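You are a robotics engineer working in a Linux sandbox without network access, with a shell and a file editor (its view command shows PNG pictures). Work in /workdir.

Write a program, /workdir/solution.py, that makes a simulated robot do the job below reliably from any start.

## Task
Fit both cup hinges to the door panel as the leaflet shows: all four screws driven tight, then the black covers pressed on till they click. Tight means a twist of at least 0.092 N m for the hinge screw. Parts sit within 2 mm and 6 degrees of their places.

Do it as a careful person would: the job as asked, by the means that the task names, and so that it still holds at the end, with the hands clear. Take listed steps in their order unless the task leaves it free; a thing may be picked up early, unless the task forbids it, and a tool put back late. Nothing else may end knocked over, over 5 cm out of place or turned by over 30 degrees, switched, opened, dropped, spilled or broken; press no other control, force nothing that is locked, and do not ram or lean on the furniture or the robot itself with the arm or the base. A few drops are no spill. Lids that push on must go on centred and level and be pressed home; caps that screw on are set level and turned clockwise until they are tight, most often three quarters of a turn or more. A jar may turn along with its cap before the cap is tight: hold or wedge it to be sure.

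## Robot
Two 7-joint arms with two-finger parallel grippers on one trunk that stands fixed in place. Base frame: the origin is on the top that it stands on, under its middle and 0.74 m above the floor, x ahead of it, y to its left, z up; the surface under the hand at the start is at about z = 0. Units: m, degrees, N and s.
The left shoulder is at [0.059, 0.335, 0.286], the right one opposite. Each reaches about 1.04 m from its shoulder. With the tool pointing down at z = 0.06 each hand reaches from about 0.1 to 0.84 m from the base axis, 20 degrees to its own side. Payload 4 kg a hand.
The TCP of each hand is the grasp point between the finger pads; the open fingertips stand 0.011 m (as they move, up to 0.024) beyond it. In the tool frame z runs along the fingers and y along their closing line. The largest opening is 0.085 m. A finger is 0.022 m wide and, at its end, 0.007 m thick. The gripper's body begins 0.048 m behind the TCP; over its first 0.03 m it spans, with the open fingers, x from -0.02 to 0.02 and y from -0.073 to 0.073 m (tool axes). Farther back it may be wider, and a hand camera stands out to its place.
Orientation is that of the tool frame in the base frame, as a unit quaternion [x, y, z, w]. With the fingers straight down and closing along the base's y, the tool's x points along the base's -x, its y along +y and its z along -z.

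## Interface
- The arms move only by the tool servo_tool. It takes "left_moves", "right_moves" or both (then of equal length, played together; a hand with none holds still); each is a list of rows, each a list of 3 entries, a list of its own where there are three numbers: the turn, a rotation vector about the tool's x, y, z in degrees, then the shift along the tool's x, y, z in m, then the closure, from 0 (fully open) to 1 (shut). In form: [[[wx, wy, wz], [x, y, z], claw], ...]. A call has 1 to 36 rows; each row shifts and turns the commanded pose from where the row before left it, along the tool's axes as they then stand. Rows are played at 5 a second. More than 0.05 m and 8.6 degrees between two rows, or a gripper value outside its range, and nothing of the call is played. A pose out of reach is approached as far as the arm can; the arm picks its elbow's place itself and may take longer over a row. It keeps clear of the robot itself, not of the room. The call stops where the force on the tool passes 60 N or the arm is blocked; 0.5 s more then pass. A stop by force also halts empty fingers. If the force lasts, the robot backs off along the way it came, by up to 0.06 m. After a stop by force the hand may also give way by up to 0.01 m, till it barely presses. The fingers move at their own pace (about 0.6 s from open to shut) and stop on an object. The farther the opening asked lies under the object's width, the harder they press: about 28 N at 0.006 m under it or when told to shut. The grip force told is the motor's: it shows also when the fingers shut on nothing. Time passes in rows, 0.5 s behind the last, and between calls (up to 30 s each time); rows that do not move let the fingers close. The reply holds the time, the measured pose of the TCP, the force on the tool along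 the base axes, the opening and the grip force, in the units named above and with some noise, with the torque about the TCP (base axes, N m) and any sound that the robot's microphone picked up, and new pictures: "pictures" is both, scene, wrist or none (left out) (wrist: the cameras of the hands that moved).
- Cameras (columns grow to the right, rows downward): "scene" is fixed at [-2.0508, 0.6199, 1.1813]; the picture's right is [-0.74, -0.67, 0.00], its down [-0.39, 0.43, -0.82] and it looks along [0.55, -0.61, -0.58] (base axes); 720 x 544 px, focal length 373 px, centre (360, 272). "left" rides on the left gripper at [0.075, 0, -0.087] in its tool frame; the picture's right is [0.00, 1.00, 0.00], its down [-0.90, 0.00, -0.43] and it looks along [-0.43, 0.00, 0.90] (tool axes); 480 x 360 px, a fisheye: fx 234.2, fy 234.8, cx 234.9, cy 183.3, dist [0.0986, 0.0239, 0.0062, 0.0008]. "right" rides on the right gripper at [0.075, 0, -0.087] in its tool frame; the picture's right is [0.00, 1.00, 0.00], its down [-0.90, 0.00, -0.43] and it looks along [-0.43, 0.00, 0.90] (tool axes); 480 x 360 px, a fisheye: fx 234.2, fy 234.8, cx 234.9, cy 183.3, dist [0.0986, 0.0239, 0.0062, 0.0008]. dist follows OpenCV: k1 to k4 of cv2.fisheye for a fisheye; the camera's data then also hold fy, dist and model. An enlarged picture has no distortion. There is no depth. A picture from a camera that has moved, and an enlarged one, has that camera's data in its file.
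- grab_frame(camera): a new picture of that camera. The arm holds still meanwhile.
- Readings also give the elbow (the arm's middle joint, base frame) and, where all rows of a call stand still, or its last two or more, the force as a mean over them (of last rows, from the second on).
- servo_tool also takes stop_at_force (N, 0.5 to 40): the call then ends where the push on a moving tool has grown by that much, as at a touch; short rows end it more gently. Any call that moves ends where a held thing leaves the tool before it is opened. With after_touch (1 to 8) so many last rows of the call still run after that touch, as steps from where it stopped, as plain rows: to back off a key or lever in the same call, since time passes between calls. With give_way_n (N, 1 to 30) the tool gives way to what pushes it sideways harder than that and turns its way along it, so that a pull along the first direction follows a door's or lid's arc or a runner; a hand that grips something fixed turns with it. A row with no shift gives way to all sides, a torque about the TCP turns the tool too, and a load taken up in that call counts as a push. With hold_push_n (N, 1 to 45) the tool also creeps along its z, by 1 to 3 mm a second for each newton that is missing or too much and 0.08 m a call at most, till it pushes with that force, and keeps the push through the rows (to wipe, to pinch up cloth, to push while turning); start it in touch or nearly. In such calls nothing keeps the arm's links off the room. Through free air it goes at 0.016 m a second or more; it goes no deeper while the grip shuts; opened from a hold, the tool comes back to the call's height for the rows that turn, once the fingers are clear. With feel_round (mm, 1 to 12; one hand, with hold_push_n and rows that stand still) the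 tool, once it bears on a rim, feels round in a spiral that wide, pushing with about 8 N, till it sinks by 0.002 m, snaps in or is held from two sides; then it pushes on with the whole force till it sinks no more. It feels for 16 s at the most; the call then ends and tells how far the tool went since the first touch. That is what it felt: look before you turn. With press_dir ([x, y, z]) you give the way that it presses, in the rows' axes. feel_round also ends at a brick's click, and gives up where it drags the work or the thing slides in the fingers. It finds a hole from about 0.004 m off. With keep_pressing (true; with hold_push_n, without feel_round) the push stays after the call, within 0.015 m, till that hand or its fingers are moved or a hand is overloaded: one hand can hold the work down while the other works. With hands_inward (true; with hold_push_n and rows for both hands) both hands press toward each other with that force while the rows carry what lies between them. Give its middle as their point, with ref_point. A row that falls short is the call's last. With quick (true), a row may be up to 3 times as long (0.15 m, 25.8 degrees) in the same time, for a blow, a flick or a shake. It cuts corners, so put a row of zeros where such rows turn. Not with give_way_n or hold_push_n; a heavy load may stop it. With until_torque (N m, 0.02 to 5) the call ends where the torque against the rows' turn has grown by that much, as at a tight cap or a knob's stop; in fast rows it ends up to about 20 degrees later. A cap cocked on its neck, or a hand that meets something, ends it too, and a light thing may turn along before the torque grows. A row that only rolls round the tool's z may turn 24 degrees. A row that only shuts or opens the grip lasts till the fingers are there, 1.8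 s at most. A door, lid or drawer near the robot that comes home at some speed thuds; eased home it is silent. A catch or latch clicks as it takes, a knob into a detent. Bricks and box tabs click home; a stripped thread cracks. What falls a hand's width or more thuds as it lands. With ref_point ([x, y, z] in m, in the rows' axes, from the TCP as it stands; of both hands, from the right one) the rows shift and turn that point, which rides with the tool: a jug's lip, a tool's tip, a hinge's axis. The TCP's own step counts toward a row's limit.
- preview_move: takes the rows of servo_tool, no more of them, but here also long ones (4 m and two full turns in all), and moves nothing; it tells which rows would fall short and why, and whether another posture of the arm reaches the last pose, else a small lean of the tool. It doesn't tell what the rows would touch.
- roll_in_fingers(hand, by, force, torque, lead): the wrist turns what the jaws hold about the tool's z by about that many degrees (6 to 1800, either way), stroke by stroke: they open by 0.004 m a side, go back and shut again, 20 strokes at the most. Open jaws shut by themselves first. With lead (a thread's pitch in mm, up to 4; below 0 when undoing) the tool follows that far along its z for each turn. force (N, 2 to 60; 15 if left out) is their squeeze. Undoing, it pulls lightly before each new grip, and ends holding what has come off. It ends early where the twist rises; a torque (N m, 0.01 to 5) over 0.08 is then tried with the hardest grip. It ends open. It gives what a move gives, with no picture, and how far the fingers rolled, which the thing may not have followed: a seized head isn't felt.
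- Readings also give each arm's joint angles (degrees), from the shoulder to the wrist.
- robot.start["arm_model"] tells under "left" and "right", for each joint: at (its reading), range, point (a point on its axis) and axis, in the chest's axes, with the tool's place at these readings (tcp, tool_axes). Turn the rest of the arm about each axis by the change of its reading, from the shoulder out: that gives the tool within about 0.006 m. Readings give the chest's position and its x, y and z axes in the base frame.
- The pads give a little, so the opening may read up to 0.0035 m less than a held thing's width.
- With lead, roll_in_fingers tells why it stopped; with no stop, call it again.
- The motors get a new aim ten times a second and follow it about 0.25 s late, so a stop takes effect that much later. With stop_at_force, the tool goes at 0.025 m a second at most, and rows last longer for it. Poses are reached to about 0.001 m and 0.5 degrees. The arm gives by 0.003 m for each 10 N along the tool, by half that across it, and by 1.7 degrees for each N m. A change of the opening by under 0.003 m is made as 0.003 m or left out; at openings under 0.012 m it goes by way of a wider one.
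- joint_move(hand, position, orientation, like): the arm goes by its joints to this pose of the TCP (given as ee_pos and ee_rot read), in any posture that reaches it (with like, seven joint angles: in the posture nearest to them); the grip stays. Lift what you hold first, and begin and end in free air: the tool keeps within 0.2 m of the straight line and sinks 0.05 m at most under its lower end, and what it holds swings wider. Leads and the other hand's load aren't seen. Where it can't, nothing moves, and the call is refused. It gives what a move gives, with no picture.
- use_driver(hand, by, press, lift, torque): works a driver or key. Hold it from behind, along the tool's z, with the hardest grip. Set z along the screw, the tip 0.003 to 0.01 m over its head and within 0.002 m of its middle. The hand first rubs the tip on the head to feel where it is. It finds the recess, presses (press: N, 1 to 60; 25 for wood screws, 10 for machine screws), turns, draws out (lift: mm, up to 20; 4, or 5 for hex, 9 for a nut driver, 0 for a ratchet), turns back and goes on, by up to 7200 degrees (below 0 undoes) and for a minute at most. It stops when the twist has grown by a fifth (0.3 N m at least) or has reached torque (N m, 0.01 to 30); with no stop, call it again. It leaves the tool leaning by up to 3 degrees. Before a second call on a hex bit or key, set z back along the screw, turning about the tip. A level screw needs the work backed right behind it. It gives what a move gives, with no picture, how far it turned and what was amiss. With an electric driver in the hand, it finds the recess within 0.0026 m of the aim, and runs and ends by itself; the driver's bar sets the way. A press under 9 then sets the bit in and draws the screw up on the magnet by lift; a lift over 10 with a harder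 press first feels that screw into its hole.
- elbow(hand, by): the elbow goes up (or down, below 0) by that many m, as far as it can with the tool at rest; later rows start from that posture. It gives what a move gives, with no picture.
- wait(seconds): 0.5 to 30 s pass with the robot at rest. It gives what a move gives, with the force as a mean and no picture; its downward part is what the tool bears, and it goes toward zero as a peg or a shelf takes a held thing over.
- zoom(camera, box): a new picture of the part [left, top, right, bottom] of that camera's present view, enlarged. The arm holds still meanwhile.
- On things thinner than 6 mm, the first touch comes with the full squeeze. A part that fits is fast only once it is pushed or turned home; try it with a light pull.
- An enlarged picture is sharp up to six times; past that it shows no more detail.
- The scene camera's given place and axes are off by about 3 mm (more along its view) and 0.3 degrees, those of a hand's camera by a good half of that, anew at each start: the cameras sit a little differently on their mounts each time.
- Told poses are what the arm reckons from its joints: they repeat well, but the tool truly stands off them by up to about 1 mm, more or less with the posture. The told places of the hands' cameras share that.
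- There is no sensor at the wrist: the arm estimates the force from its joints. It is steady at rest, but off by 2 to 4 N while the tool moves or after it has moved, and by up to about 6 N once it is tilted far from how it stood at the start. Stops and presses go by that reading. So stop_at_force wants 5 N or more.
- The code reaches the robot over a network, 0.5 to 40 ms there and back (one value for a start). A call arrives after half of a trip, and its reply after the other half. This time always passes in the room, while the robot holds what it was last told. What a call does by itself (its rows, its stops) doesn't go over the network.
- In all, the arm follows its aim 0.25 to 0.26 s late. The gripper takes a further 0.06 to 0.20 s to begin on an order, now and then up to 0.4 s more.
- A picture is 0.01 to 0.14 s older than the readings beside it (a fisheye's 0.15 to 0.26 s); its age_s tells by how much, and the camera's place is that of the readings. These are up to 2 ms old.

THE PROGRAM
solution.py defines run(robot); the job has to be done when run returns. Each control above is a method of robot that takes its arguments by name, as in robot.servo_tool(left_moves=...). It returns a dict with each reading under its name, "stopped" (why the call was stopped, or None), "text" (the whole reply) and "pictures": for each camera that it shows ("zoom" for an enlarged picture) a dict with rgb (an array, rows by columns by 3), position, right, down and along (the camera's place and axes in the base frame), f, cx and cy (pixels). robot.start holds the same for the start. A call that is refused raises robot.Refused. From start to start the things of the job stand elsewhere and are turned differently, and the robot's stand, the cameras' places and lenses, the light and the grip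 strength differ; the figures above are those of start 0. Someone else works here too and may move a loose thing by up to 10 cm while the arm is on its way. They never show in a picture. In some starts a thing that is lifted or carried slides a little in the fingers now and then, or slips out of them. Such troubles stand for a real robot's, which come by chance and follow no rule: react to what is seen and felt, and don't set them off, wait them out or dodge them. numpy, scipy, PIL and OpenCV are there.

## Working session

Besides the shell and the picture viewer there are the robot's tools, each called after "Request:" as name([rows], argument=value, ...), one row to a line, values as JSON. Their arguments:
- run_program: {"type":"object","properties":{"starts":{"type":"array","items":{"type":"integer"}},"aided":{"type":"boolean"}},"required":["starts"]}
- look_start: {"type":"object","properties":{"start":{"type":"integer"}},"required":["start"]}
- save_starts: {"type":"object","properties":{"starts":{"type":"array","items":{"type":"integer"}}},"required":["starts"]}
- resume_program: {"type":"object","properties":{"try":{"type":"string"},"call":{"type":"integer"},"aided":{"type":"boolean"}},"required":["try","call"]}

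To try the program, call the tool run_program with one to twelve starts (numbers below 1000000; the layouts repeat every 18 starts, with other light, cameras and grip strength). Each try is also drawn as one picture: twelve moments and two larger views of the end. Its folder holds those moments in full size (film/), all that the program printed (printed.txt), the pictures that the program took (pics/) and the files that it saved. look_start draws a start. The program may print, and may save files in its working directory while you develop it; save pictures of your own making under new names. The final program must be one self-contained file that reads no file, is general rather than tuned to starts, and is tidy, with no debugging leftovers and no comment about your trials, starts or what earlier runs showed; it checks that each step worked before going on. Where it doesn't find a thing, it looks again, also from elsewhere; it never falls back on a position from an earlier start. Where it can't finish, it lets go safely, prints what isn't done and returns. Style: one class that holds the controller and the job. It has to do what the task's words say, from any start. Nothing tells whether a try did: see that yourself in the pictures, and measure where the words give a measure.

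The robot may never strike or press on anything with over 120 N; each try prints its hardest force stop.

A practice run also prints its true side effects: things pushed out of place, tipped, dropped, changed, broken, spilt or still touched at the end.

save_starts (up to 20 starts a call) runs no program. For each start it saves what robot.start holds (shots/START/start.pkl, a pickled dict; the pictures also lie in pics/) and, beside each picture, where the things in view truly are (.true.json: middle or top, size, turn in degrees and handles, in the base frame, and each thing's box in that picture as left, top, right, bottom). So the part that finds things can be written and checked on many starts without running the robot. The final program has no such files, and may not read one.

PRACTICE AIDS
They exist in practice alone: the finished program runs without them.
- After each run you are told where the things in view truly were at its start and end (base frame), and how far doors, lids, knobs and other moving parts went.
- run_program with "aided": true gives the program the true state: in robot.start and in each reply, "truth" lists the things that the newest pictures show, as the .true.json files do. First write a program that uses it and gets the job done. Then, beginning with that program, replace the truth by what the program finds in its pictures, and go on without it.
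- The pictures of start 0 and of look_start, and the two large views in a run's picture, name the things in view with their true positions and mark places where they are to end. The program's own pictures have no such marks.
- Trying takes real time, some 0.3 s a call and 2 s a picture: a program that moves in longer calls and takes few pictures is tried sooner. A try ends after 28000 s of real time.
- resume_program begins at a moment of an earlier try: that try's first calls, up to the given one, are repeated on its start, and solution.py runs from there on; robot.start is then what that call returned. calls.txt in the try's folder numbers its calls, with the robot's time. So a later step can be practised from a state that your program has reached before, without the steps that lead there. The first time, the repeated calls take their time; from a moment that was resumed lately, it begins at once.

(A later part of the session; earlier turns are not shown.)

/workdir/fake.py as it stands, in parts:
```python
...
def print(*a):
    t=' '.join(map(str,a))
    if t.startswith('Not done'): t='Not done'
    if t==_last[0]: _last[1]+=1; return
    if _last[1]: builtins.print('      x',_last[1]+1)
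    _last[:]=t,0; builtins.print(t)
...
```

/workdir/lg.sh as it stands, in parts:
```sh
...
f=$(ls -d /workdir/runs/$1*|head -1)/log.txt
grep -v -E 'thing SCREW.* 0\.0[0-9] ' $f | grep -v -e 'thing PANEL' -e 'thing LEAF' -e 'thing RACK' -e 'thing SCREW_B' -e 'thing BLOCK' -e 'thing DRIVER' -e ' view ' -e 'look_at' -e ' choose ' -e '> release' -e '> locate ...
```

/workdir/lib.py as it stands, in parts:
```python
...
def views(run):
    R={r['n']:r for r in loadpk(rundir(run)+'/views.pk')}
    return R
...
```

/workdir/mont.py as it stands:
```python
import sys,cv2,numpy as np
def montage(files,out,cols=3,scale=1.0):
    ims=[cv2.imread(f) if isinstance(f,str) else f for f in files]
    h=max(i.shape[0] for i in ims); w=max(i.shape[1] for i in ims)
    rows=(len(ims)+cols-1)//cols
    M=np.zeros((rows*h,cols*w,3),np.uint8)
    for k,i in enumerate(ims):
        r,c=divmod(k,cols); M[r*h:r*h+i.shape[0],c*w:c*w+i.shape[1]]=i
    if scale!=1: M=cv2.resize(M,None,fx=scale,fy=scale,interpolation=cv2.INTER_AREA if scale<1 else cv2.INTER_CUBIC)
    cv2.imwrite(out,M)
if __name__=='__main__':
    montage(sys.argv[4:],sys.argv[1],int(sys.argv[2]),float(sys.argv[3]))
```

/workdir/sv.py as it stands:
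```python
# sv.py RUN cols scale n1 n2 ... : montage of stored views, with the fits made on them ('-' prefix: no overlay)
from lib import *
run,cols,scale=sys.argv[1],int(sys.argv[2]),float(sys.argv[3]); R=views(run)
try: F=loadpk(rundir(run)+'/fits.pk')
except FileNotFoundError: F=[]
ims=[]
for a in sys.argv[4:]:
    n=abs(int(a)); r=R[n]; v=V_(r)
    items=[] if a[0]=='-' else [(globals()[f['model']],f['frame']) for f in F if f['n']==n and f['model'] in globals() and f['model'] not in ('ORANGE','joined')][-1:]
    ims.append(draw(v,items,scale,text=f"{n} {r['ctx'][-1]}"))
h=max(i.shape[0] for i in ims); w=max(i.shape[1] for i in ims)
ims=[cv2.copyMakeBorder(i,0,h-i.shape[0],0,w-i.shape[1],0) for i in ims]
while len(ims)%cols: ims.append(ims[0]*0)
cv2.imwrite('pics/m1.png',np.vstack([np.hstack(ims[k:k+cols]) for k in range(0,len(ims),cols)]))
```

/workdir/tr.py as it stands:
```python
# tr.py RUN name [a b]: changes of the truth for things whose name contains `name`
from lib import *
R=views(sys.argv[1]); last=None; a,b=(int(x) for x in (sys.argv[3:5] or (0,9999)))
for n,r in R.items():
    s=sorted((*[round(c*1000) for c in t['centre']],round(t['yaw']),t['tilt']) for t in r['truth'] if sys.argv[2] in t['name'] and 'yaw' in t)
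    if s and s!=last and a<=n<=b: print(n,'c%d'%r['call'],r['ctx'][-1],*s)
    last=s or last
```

```bash
cd /workdir && python3 tr.py 035_start104 "hinge screw" 40 110 | cut -c1-200; python3 tr.py 035_start104 "cup hinge" 60 80 | cut -c1-200; python3 sv.py 035_start104 4 0.7 -65 -67 -68 -70 -71 -73 -74 -80
```

```text
42 c122 locate (128, -64, 3, 142, 79) (138, 50, 3, 154, 79) (182, -51, 3, -169, 79) (216, 146, 4, -12, 78)
44 c147 locate (128, -64, 3, 142, 79) (138, 50, 3, 154, 79) (182, -51, 3, -169, 79) (309, -21, 21, 158, 79)
46 c168 locate_load (128, -64, 3, 142, 79) (138, 50, 3, 154, 79) (182, -51, 3, -169, 79) (434, -61, 49, 168, 2)
49 c187 locate_panel (128, -64, 3, 142, 79) (138, 50, 3, 154, 79) (182, -51, 3, -169, 79) (432, -32, 25, 167, 0)
52 c194 locate (128, -64, 3, 142, 79) (138, 50, 3, 154, 79) (151, 8, 4, -162, 80)
53 c201 locate (128, -64, 3, 142, 79) (135, 30, 3, -140, 79) (138, 50, 3, 153, 79)
54 c219 locate (135, 30, 3, -140, 79) (138, 50, 3, 153, 79) (355, -18, 21, 113, 79)
56 c238 locate_load (135, 30, 3, -140, 79) (138, 50, 3, 153, 79) (404, 28, 49, 77, 1)
57 c239 locate_panel (135, 30, 3, -140, 79) (138, 50, 3, 153, 79) (404, 28, 49, 77, 1) (432, -32, 25, 167, 0)
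59 c249 locate_panel (135, 30, 3, -140, 79) (138, 50, 3, 153, 79) (431, 13, 26, 78, 0) (433, -32, 25, 167, 0)
62 c256 locate (135, 30, 3, -140, 79) (138, 50, 3, 153, 79) (431, 13, 26, 78, 0)
64 c285 locate (343, -5, 21, 53, 79) (356, -20, 21, -105, 79) (431, 13, 26, 78, 0)
66 c317 locate_load (424, 108, 50, 169, 2) (427, 108, 70, -147, 158) (431, 13, 26, 78, 0)
69 c338 locate_panel (420, 138, 43, -147, 168) (424, 138, 25, 168, 0) (431, 13, 26, 78, 0)
76 c354 search (420, 138, 43, -147, 168) (424, 138, 25, 168, 0) (431, 13, 26, 78, 0) (433, -32, 25, 167, 0)
78 c356 search (420, 138, 43, -147, 168) (424, 138, 25, 168, 0) (431, 13, 26, 78, 0)
81 c361 locate (431, 13, 26, 78, 0)
97 c391 search (420, 138, 43, -147, 168) (424, 138, 25, 168, 0) (431, 13, 26, 78, 0)
99 c393 search (431, 13, 26, 78, 0)
101 c395 search (420, 138, 43, -147, 168) (424, 138, 25, 168, 0) (431, 13, 26, 78, 0)
103 c399 search (420, 138, 43, -147, 168) (431, 13, 26, 78, 0)
108 c406 search (431, 13, 26, 78, 0)
69 c338 locate_panel (433, 161, 44, -87, 3) (443, -8, 44, -86, 3)
```

View /workdir/pics/m1.png

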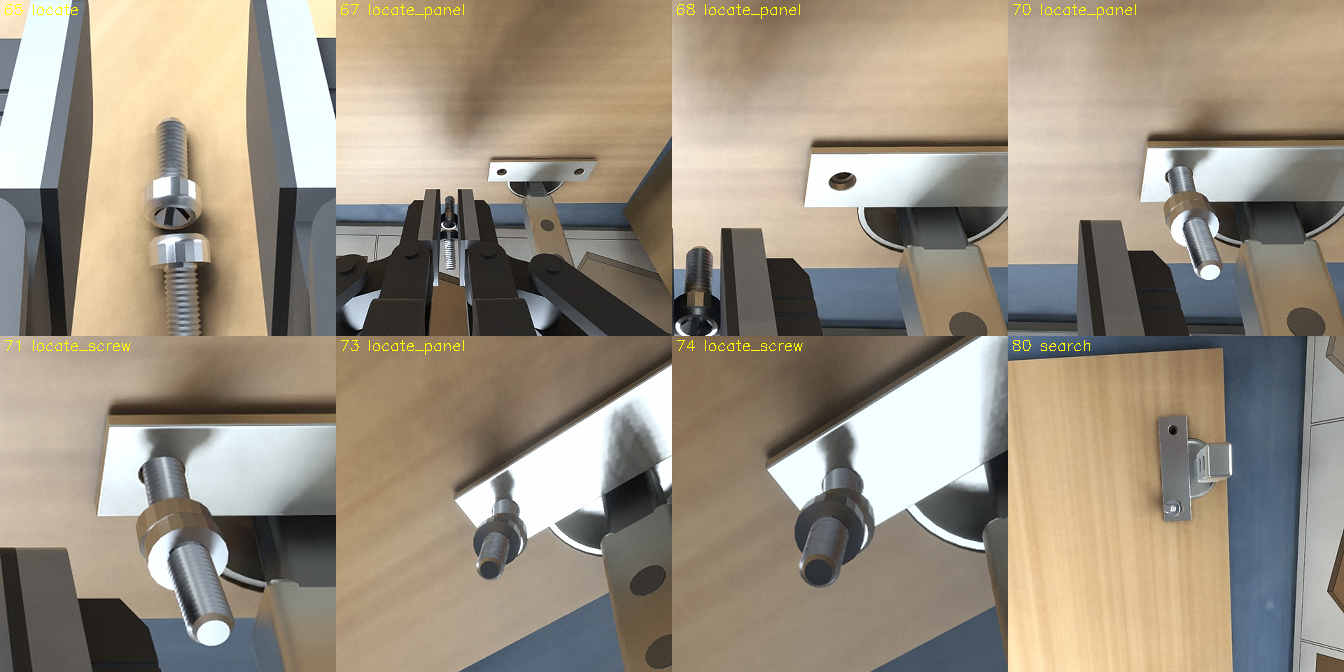

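```bash
cd /workdir && grep -n "TROUBLE" runs/035_start104/log.txt | awk '{print $1,$2,$3,$7,$9,$10,$11,$12}' | tail -8; tail -400 runs/035_start104/log.txt | grep -v -e " view " -e "thing [PLRDBHC]" -e "thing SCREW_B" | grep -e choose -e "fit " -e TROUBLE -e "thing SCREW" | sed 's/  */ /g; s/ from (.*//' | cut -c1-140 | tail -32; python3 - <<'E'
from lib import *
R=views('035_start104'); last=None
for n,r in R.items():
    s=sorted((*[round(c*1000) for c in t['centre']],round(t['yaw']),t['tilt']) for t in r['truth'] if 'hinge screw' in t['name'] and t['centre'][1]>.1)
    if len(s)==2 and s!=last and n>69: print(n,r['call'],r['ctx'][-3:],s); last=s
E
```

```text
5584:5970.5 c4602 !! : loose screw was found
6152:6551.2 c5074 !! : loose screw was found
7348:7782.6 c6042 !! : loose screw was found
8029:8441.5 c6535 !! : way to take the
8453:8806.9 c6811 !! : way to take the
8792:9085.4 c7027 !! : way to take the
8806:9100.0 c7034 !! : way to take the
8811:9100.0 c7034 !! : way to take the
9044.4 c7001 choose 89 finite 89 -> ('left', np.float64(0.97), ['(142.6 -47.1 312.7|90 8)']) 0.2s
9048.7 c7009 choose 76 finite 76 -> ('left', np.float64(1.03), ['(442.6 -47.1 312.7|90 8)']) 0.4s
9053.0 c7017 thing SCREW (434.6 -31.3 31.8|3.7 0.0 0.0) 1.0 fitted
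9053.0 c7017 thing SCREW (432.1 14.1 32.3|3.7 0.0 0.0) 1.0 fitted
9053.0 c7017 thing SCREW (422.6 139.1 32.8|3.3 0.0 0.0) 1.0 fitted
9053.0 c7017 thing SCREW (274.8 -81.4 4.4|0.0 79.0 0.0) 0.0 ? 
9053.0 c7017 thing SCREW (227.0 -106.7 4.4|0.0 79.0 0.0) 0.0 ? 
9053.0 c7017 thing SCREW (293.2 -124.3 4.4|0.0 79.0 0.0) 0.0 ? 
9053.0 c7017 thing SCREW (524.0 -92.2 4.4|0.0 79.0 0.0) 0.0 ? 
9053.0 c7017 thing SCREW (290.5 -101.5 4.4|0.0 79.0 0.0) 0.0 ? 
9053.0 c7017 thing SCREW (358.5 -162.2 4.4|0.0 79.0 0.0) 0.0 ? 
9053.0 c7017 thing SCREW (423.0 -156.5 4.4|0.0 79.0 0.0) 0.0 ? 
9053.0 c7017 thing SCREW (423.3 -177.4 14.4|0.0 79.0 0.0) 0.0 ? 
9053.0 c7017 thing SCREW (359.2 -182.5 4.4|0.0 79.0 0.0) 0.0 ? 
9053.0 c7017 thing SCREW (228.4 -129.1 4.4|0.0 79.0 0.0) 0.0 ? 
9053.0 c7017 thing SCREW (260.7 216.0 4.4|0.0 79.0 0.0) 0.0 ? 
9053.0 c7017 thing SCREW (414.4 142.1 22.4|0.0 79.0 0.0) 0.0 ? 
9053.0 c7017 choose 233 finite 233 -> ('left', np.float64(1.0), ['(410.1 96.6 75.5|-90 17)']) 0.4s
9071.3 c7020 fit v4214 match SCREW (407.4 142.5 22.4|51.0 79.0 0.0) 0.23
9073.5 c7021 choose 0 finite 0 -> None 0.0s
9073.5 c7021 choose 476 finite 476 -> ('left', np.float64(6.13), ['(407.2 142.4 75.5|-159 -20)', '(316.6 -24.7 75.5|120 -20)']) 0.2s
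9085.4 c7027 fit v4215 match SCREW (416.1 135.3 22.4|-151.6 79.0 -0.0) 0.12
9085.4 c7027 !! TROUBLE in fetch : no way to take the screw was found
9085.4 c7027 choose 0 finite 0 -> None 0.0s
9085.4 c7027 choose 228 finite 228 -> ('left', np.float64(7.71), ['(424.0 133.3 74.8|118 -35)', '(351.6 -21.7 74.8|30 -35)']) 0.6s
9100.0 c7034 fit v4216 match SCREW (410.0 142.0 22.4|50.1 79.0 0.0) 0.16
9100.0 c7034 choose 0 finite 0 -> None 0.0s
9100.0 c7034 choose 0 finite 0 -> None 0.0s
9100.0 c7034 !! TROUBLE in fetch : no way to take the screw was found
9100.0 c7034 choose 0 finite 0 -> None 0.0s
9100.0 c7034 choose 0 finite 0 -> None 0.0s
9100.0 c7034 !! TROUBLE in fetch : no way to take the screw was found
70 339 ['stand_screw', 'locate_panel'] [(420, 138, 43, -147, 168), (424, 138, 25, 168, 0)]
3894 6451 ['fetch', 'take', 'locate'] [(404, 137, 21, -48, 79), (424, 138, 25, 168, 0)]
4216 7034 ['fetch', 'take', 'locate'] [(406, 137, 21, -48, 79), (425, 139, 25, 168, 0)]
```

```bash
cd /workdir && wc -l src/*.py dev/*.py && cat build.sh && cat ed.py
```

```text
   164 src/a_geometry.py
    36 src/b_camera.py
   170 src/c_shapes.py
   270 src/d_match.py
   187 src/e_room.py
   903 src/f_job.py
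   117 dev/base.py
    30 dev/c1.py
    33 dev/c2.py
    26 dev/c3.py
    23 dev/e1.py
    18 dev/e10.py
    41 dev/e2.py
    27 dev/e3.py
    25 dev/e4.py
    43 dev/e5.py
    32 dev/e6.py
    40 dev/e7.py
    27 dev/e8.py
    43 dev/e9.py
    80 dev/log.py
    16 dev/p1.py
    70 dev/s1.py
    79 dev/s2.py
    26 dev/x1.py
    12 dev/x2.py
  2538 total
#!/bin/bash
cd /workdir && cat src/[a-z]_*.py "$@" > solution.py && python -c "import ast;ast.parse(open('solution.py').read())" && wc -l solution.py
def edit(p,*pairs):
    s=open(p).read()
    for a,b in pairs:
        assert s.count(a)==1,(p,s.count(a),a)
        s=s.replace(a,b)
    open(p,'w').write(s)
def between(p,a,b,new):
    s=open(p).read(); i=s.index(a); j=s.index(b,i+1); open(p,'w').write(s[:i]+new+s[j:])
J='/workdir/src/f_job.py'
```

```bash
cd /workdir && sed -n 1,420p src/f_job.py
```

```text
# ---------------------------------------------------------------- the robot at its job

class HingeFitter:
    """One hand works at a time while the other is parked. A step whose check fails is a setback;
    it is then begun again from a new look, with other choices."""

    def __init__(self, robot):
        self.robot, self.state, self.sounds = robot, robot.start, ''
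        self.arms = {hand: arm_model(robot.start, hand) for hand in HANDS}
        for arm, other in zip(self.arms.values(), reversed(self.arms.values())):
            arm.fence = boxes_of([Item(model=UPPER_ARM, frame=placed(other.shoulder * [1, 1, 0]))])
        self.lens = {hand: as_view(robot.start['pictures'][hand], np.eye(4)) for hand in HANDS}
        self.mount = {hand: inverse(self.tool(hand)) @ told_camera(robot.start['pictures'][hand]) for hand in HANDS}
        self.claw = {hand: 0.0 for hand in HANDS}
        self.hand, self.awake, self.parked, self.load = HANDS[0], False, False, None
        self.things, self.missed_at, self.mirages, self.dead_ends = [], [], [], []
        self.stand = self.add(STAND, np.eye(4))
        self.wall = self.add(WALL, placed((0.565, 0, 0)))
        self.unseen = self.add(UNSEEN, placed((0, 1.2, 0)))
        self.panel = self.driver = self.block = None
        self.cups = [Item(name=f'the {side} hinge', seat=placed((x * MM, y * MM, CUP_FLOOR)), hinge=None, cover=None,
                          presses=0) for side, (x, y) in zip(('right', 'left'), CUPS)]
        self.holes = [Item(name=f'the {side} screw of {cup.name}', cup=cup, y=y, screw=None,
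                           tried=False, driven=False, tight=False)
                      for cup in self.cups for side, y in zip(('right', 'left'), HOLES_Y)]
        self.setbacks, self.dice = 0, np.random.default_rng(0)

    # ------------------------------------------------------------ readings and what is known

    def call(self, name, **arguments):
        try:
            reply = getattr(self.robot, name)(**arguments)
        except self.robot.Refused as refusal:
            raise Trouble(f'{name} was refused: {refusal}')
        if 'left_ee_pos' in reply:
            self.state = reply
        self.sounds += str(reply.get('heard') or '')
        return reply

    def reading(self, name, hand=None):
        return np.array(self.state[f'{hand or self.hand}_{name}'])

    def tool(self, hand=None):
        frame = placed(self.reading('ee_pos', hand))
        frame[:3, :3] = Rotation.from_quat(self.reading('ee_rot', hand)).as_matrix()
        return frame

    def joints(self, hand=None):
        return np.radians(self.reading('joint angles', hand))

    def add(self, model, frame, score=1.0, certain=True):
        """Notes a thing. Its seat is its frame on the panel once it is fitted there."""
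        self.things.append(Item(model=model, frame=frame, score=score, certain=certain, seat=None,
                                examined=False, moves=0, misses=0))
        return self.things[-1]

    def miss(self, thing, point):
        """Forgets a thing, which is to be looked for round a point."""
        self.things.remove(thing)
        self.missed_at.append(point[:2])

    def loose(self, model):
        return [thing for thing in self.things if thing.model.name == model.name and thing.seat is None]

    def fitted(self):
        return [thing for thing in self.things if thing.seat is not None]

    def fix(self, thing, seat):
        thing.frame, thing.seat = self.panel.frame @ seat, seat

    def move_panel(self, frame):
        self.panel.frame = frame
        for thing in self.fitted():
            self.fix(thing, thing.seat)

    def move_block(self, frame):
        self.block.frame, self.driver.frame = frame, frame @ DRIVER.rest

    @staticmethod
    def flange(cup, y=0.0):
        """The frame on the panel's face under a point of a hinge's flange."""
        return cup.seat @ placed((FLANGE_X * MM, y * MM, PANEL_TOP - CUP_FLOOR))

    def mouth(self, hole):
        return (self.panel.frame @ self.flange(hole.cup, hole.y))[:3, 3]

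    def obstacles(self, *spared):
        """The boxes of all that stands about, but for faint sightings."""
        spared += (self.load.thing,) if self.load else ()
        return boxes_of(thing for thing in self.things if thing not in spared and thing.certain)

    def spheres(self, hand):
        """The room that a hand takes as it is now."""
        spheres = hand_spheres(min(self.reading('opening', hand), 0.085))
        if self.load and hand == self.hand:
            return np.vstack([spheres, load_spheres(self.load.thing.model, self.load.hold)])
        return spheres

    def pads(self):
        return [(fingers(round(self.reading('opening') / MM)), self.tool())]

    def in_hand(self):
        return [(self.load.thing.model, self.tool() @ self.load.hold)] if self.load else []

    # ------------------------------------------------------------ moving

    def rows(self, frames):
        steps = [inverse(first) @ second for first, second in zip([self.tool(), *frames], frames)]
        return [[Rotation.from_matrix(step[:3, :3]).as_rotvec(degrees=True).tolist(), step[:3, 3].tolist(),
                 self.claw[self.hand]] for step in steps]

    def play(self, frames, **options):
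        """Takes the tool through frames and lets it come to rest. Tells whether a wanted touch
        ended the move."""
        rows, stopped = self.rows([*frames, frames[-1], frames[-1]]), None
        while rows and not stopped:
            stopped = self.call('servo_tool', **{f'{self.hand}_moves': rows[:36]}, **options)['stopped']
            rows = rows[36:]
        if stopped:
            self.call('wait', seconds=0.6)
        if self.load and self.reading('opening') < self.load.grasp.width - 4 * MM:
            thing, self.load = self.load.thing, None
            self.miss(thing, self.tool()[:3, 3])
            raise Trouble(f'the {thing.model.name} slipped out of the fingers')
        if stopped and not self.load and 'left the tool' in stopped:
            return self.slide(frames[-1], 6 * MM, **options)  # it was only something that the fingertips pressed on
        if stopped and not options:
            raise Trouble(f'a move was stopped: {stopped}')
        return bool(stopped)

    def slide(self, frame, step=0.02, **options):
        return self.play(between(self.tool(), frame, step), **options)

    def rise(self, height, step=0.015):
        self.slide(shifted(self.tool(), UP * height), step)

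    def feel(self, height, force=8, step=4 * MM):
        """Goes straight up or down until it touches or has come that far. Tells whether it touched."""
        return self.slide(shifted(self.tool(), UP * height), step, stop_at_force=force)

    def settle(self, frame, point, tolerance):
        """Goes to a frame and corrects until a point of the tool is where that frame puts it."""
        self.slide(frame, 0.012)
        for _ in range(10):
            error = apply(frame, point) - apply(self.tool(), point)
            if np.linalg.norm(error * [1, 1, 0.3]) < tolerance:
                break
            self.slide(shifted(self.tool(), 0.6 * error))

    def grip(self, opening):
        claw = float(np.clip(1 - opening / 0.085, 0, 1))
        if claw != self.claw[self.hand]:
            self.claw[self.hand] = claw
            self.play([self.tool()])

    def would_fall_short(self, frames):
        rows = self.rows([*frames[5:-1:len(frames) // 36 + 1], frames[-1]])
        return f'{self.hand} hand would fall short' in self.call('preview_move', **{f'{self.hand}_moves': rows})

    def travel(self, goal):
        """Takes the hand to a frame by a way that is clear."""
        way = route(self.arms[self.hand], self.joints(), self.tool(), goal, self.spheres(self.hand), self.obstacles())
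        if way and not self.would_fall_short(way.frames):
            self.parked = False
            for leg in (way.frames[5:6], way.frames[6:-5], [goal]):
                corners = [self.tool(), *leg]
                if not alike(corners[0], corners[-1], 3 * MM, 2):
                    self.play([frame for a, b in zip(corners, corners[1:]) for frame in between(a, b, 0.035, 8)])
        if not alike(self.tool(), goal, 8 * MM, 4):
            self.dead_ends.append(goal)
            raise Trouble('the arm has no clear way to its goal')

    def raise_elbow(self):
        """Undoes the sideways drift of the elbow that long moves leave behind."""
        shoulder_bend, swivel = np.degrees(self.joints()[1:3])
        if 30 < abs(swivel) and (shoulder_bend > 0 or abs(swivel) < 60):
            self.call('elbow', hand=self.hand, by=0.2)

    def park(self):
        """Takes the hand up and aside, and leaves the arm in its plain posture."""
        if self.parked:
            return
        shoulder, bearing = self.arms[self.hand].shoulder * [1, 1, 0], 55 * SIDE[self.hand]
        frame = tool_frames([*shoulder + 0.36 * direction(bearing) + 0.35 * UP, bearing + 180, 0])
        try:
            self.travel(frame)
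            self.raise_elbow()
        except Trouble:
            self.feel(0.36 - self.tool()[2, 3], 15, 0.03)
            outward = (self.tool()[:3, 3] - shoulder) * [1, 1, 0]
            self.slide(shifted(self.tool(), 0.3 * unit(outward) - outward), 0.03)
        if not alike(self.tool(), frame, 0.02, 5) or np.abs(self.joints()[[2, 4]]).max() > 0.6:
            self.call('joint_move', hand=self.hand, position=frame[:3, 3].tolist(), like=[-bearing, 10, 0, 90, 0, 80, 0],
                      orientation=Rotation.from_matrix(frame[:3, :3]).as_quat().tolist())
        self.parked = True

    def use(self, hand):
        if hand != self.hand:
            self.park()
            self.hand = hand

    def choose(self, options):
        """The cheapest option whose hand can go through all its stops. An option has a hand, a cost
        and stops (frame, spheres, boxes). After setbacks the costs are shaken, to try other ways."""
        best, ways, found = None, {}, 0
        for option in options:
            option.total = option.cost + (option.hand != self.hand) * 0.4 + self.dice.random() * min(self.setbacks, 4) * 0.3
        for option in sorted(options, key=lambda option: option.total):
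            if found >= 4 or len(ways) > 80 or best and option.total > best.total - 0.3:
                break
            joints, frame, key = self.joints(option.hand), self.tool(option.hand), option.hand.encode()
            for goal, spheres, boxes in option.stops:
                key += goal.tobytes()
                if key not in ways:
                    ways[key] = route(self.arms[option.hand], joints, frame, goal, spheres, boxes)
                if ways[key] is None:
                    break
                option.total += ways[key].cost + 3 * sum(alike(goal, end, 0.015, 8) for end in self.dead_ends)
                joints, frame = ways[key].joints, goal
            else:
                found += 1
                best = option if best is None or option.total < best.total else best
        return best

    def plan(self, options):
        """Chooses among options; if none can be reached, again from a better posture."""
        if not self.load:
            self.raise_elbow()
        option = self.choose(options)
        if options and not option:
            self.raise_elbow() if self.load else self.park()
            option = self.choose(options)
        return option

    # ------------------------------------------------------------ seeing

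    def camera(self):
        return self.tool() @ self.mount[self.hand]

    def overview(self):
        """The upper part of the hand camera's picture, where the fingers are not in the way."""
        picture = self.call('grab_frame', camera=self.hand)['pictures'][self.hand]
        return as_view({**picture, 'rgb': picture['rgb'][:205]}, self.camera(), self.in_hand())

    def closeup(self, point, size, in_front=None):
        """An enlarged picture that reaches by size to all sides of a point."""
        local, lens = apply(inverse(self.camera()), point), self.lens[self.hand]
        pixels = lens_pixels(lens, (local[:2] + circle(2 * size, corners=4)) / local[2])
        corners = np.clip([pixels.min(0), pixels.max(0)], 0, lens.rgb.shape[1::-1])
        picture = self.call('zoom', camera=self.hand, box=[int(value) for value in corners.flat])['pictures']['zoom']
        return as_view(picture, self.camera(), self.pads() + self.in_hand() if in_front is None else in_front)

    def calibrate(self):
        """Finds how far the camera sits off its told place, from where it shows the open pads."""
        for _ in range(4):
            tool, model = self.tool(), fingers(round(self.reading('opening') / MM, 1))
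            views = [self.closeup(apply(tool, (0.011, side * 0.0455, -0.007)), 0.02, ()) for side in (-1, 1)]
            shifts = (grid((8, 8, 8), 1) * [1, 0.7, 1.4] * MM) @ tool[:3, :3].T
            frame, score = best_guess(model, shifted(tool, shifts), views, 'xyz', (5, 2, 1), axes=tool)
            if score > 0.2:
                self.mount[self.hand] = inverse(frame) @ self.camera()
                return
            self.slide(turned(tool, 20 * SIDE[self.hand]))  # for another light and background

    def look_at(self, point, distances, slant, yaws, leans=(0, 12, -12, 25, -25, 40)):
        """Brings a camera to one of the distances from a point, which it then sees at a slant
        from the fingers' direction. Of the leans of its sight line, small ones are preferred."""
        ray, options, boxes = np.array([-np.sin(np.radians(slant)), 0, np.cos(np.radians(slant))]), [], self.obstacles()
        sights = list(product(distances, yaws, leans))
        screens = boxes_of(thing for thing in self.things if thing.model in (HINGE, DRIVER, BLOCK, RACK, LEAFLET, STAND))
        for hand in (self.hand,) if self.load else HANDS:
            eye, spheres = self.mount[hand][:3, 3], self.spheres(hand)
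            frames = np.array([tool_frames([*point, yaw, slant + lean]) @ placed(-eye - distance * ray)
                               for distance, yaw, lean in sights])
            costs = strain(self.arms[hand], frames[:, None], spheres + [0, 0, 0, 0.015], boxes)
            options += [Item(hand=hand, stops=[(frame, spheres, boxes)],
                             cost=cost + (lean / 20) ** 2 + 3 * (distance / distances[0] - 1)
                             + 3 * screened(point + UP * 5 * MM, apply(frame, eye), screens, 2 * MM))
                        for frame, cost, (distance, _, lean) in zip(frames, costs, sights) if cost < np.inf]
        option = self.plan(options)
        if option is None:
            raise Trouble('no camera can be brought over the place')
        self.use(option.hand)
        self.travel(option.stops[0][0])

    def look_over(self, point):
        self.look_at(np.array([*point[:2], 0]), (0.41, 0.46, 0.58), 8, range(0, 360, 90))
        if not self.load:
            self.grip(0.085)
        return self.overview()

    def find(self, model, spots, level, step, sure):
        """Looks down on one spot after another until a large thing shows. Gives its frame and the views."""
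        views = []
        for spot in spots:
            views.append(self.look_over(spot))
            centre = np.array([*spot[:2], 0])
            guesses = scan(model, [placed(centre, yaw) for yaw in range(-60, 61, 4)], views[-1],
                           placed(centre + UP * level), 0.25, step, 4)
            frame, score = best_fit(refine(model, guess, views[-1:], blurs=(2, 1)) for guess in guesses)
            if score > sure:
                return frame, views
        raise Trouble(f'the {model.name} was not found')

    def find_panel(self, spots):
        frame, views = self.find(PANEL, spots, PANEL_TOP, 3 * MM, 0.38)
        self.panel = self.panel or self.add(PANEL, frame)
        self.move_panel(frame)
        return views

    def find_furnishings(self, views):
        """Finds what stands round the panel, and frees the room that was unseen until then."""
        centre = self.panel.frame[:3, 3]
        leaflets = [placed(centre + (0.17, 0, 0), yaw, 36.2) for yaw in (-4, 0, 4)]
        fits = {LEAFLET: sweep(LEAFLET, leaflets, views, (0.1, 0.15, 0)),
                RACK: sweep(RACK, [placed(centre + (0.03, -0.43, 0))], views, (0.12, 0.12, 0)),
                SCREW_BLOCK: sweep(SCREW_BLOCK, [placed(centre - (0.19, 0, 0))], views, (0.07, 0.12, 0)),
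                DRIVER: orange_handle(placed(centre + (0.05, 0.22, 0)) @ DRIVER.rest, views, 0.15)}
        if min(score for _, score in fits.values()) < 0.11:
            raise Trouble('not all that stands round the panel was found')
        things = {model: self.add(model, frame) for model, (frame, _) in fits.items()}
        self.driver = things[DRIVER]
        self.block = self.add(BLOCK, footing(DRIVER, self.driver.frame))
        both = joined([(BLOCK, np.eye(4)), (DRIVER, DRIVER.rest)], UP * 0.1, 1)
        self.move_block(best_guess(both, shifted(self.block.frame, grid((0.02, 0.02, 0), 2 * MM)), views, 'xy', (2, 1), share=0)[0])
        self.add(HAND_TOOLS, self.block.frame)
        self.wall.frame = placed((things[LEAFLET].frame[0, 3] + 0.19, 0, 0))
        self.unseen.frame = placed((0, things[RACK].frame[1, 3] - 0.1, 0))

    def tiles(self, point):
        """Enlarged pictures that cover the table round a point, with their middles."""
        centres = [np.array([*point[:2] + shift, 0]) for shift in (*rectangle(0.16, 0.16), np.zeros(2))]
        return [(self.closeup(centre, 0.105), centre) for centre in centres]

    def supports(self, model, point, eye, doubt=0.0):
        """Where a part may rest, on a cover, the panel or the table, that is seen at a point."""
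        def foot(height):
            return eye + (point - eye) * (eye[2] - height - model.level) / (eye[2] - point[2]) - UP * model.level

        feet = []
        for thing in self.loose(COVER) * (model is SCREW) + [self.panel]:
            corner = thing.model.boxes[0][1]
            spot = foot(thing.frame[2, 3] + corner[2])
            outside = (np.abs(apply(inverse(thing.frame), spot)) - corner)[:2].max()
            feet += [spot] * bool(outside <= doubt)
            if outside <= -doubt:
                return feet
        return feet + [foot(0)]

    def on_rim(self, point, margin):
        """Whether a point is at an edge of the panel or at one of its cups."""
        local = apply(inverse(self.panel.frame), point)[:2]
        return (abs((np.abs(local) - PANEL.boxes[0][1][:2]).max()) < margin
                or min(np.linalg.norm(local - cup.seat[:2, 3]) for cup in self.cups) < 0.026 + margin)

    def in_bore(self, point):
        """Whether a point is over one of the panel's cups or holes."""
        bores = [((self.panel.frame @ cup.seat)[:3, 3], 0.02) for cup in self.cups]
        bores += [(self.mouth(hole), 4.5 * MM) for hole in self.holes]
        return any(np.linalg.norm((point - centre)[:2]) < radius for centre, radius in bores)

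    def twins(self, model, frame):
        """The known loose parts of a kind that are where the frame puts one."""
        return [thing for thing in self.loose(model) if same_place(model, frame, thing.model, thing.frame)]

    def note(self, model, frame, score, doubtful, eye, screens, margin):
        """Keeps a sighting of a loose part, unless something known stands there."""
        point = footing(model, frame)[:3, 3] + UP * model.level
        if screened(point, eye, boxes_of(screens), margin) or not -0.07 < point[0] < self.wall.frame[0, 3]:
            return
        score *= 0.6 ** (doubtful + sum(kind is model and same_place(model, frame, kind, place) for kind, place in self.mirages))
        certain, twins = score > 0.14 and not (doubtful and model is SCREW), self.twins(model, frame)
        if not twins:
            self.add(model, frame, score, certain)
        elif score > twins[0].score:
            vars(twins[0]).update(model=model, frame=frame, score=score, certain=certain)

    def find_parts(self, tiles, hinges):
        """Notes the hinges, of the given models, and the covers and screws that the tiles show."""
        screens = [thing for thing in self.things if thing is not self.panel
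                   and not any(thing in self.loose(model) for model in (HINGE, COVER, SCREW))]
        for models in (hinges, [COVER]):
            wanted = 2 - sum(thing.model is models[0] for thing in self.fitted())
            for model, (view, centre) in product(models * (wanted > 0), tiles):
                eye = view.frame[:3, 3]
                for guess in sightings(model, centre, 0, view, 0.1, MM, 5):
                    point = footing(model, guess)[:3, 3]
                    guess = shifted(guess, self.supports(model, point + UP * model.level, eye)[0] - point)
                    frame, score = refine(model, guess, [view], blurs=(2, 1), share=1)
                    if score > 0.24:
                        self.note(model, frame, score, self.on_rim(footing(model, frame)[:3, 3], 0.01), eye, screens, -2 * MM)
            for thing in sorted(self.loose(models[0]), key=lambda thing: -thing.score)[wanted:]:
                self.things.remove(thing)
            screens += self.loose(HINGE)
        for view, centre in tiles:
            eye = view.frame[:3, 3]
            for point, strength in specks(view, centre + UP * SCREW.level, 0.12):
                foot = self.supports(SCREW, point, eye)[0]
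                doubtful = self.on_rim(foot, 0.01) or screened(point, eye, boxes_of(self.loose(COVER)), 4 * MM)
                if not self.in_bore(foot):
                    self.note(SCREW, placed(foot) @ SCREW.rest, strength, doubtful, eye, screens, 2 * MM)

    def survey_spots(self):
        y, shake = self.panel.frame[1, 3], self.dice.uniform(-0.02, 0.02, 2) * min(self.setbacks, 2)
        return [shake + spot for spot in ((0.42, y + 0.11), (0.12, y + 0.11), (0.12, y - 0.21), (0.42, y - 0.21))]

    def survey(self):
        views, tiles = self.find_panel([(0.36, y) for y in (0.15, 0.5, -0.2, 0.7, -0.5)]), []
        x, y = self.panel.frame[:2, 3]
        views.append(self.look_over((min(x + 0.05, 0.42), y + 0.24)))
        for spot in self.survey_spots():
            views.append(self.look_over(spot))
            tiles += self.tiles(spot)
        views.append(self.look_over((min(x + 0.03, 0.42), y - 0.4)))
        self.move_panel(refine(PANEL, self.panel.frame, views, blurs=(2, 1), share=0)[0])
        self.find_furnishings(views)
        self.find_parts(tiles, [HINGE])
```

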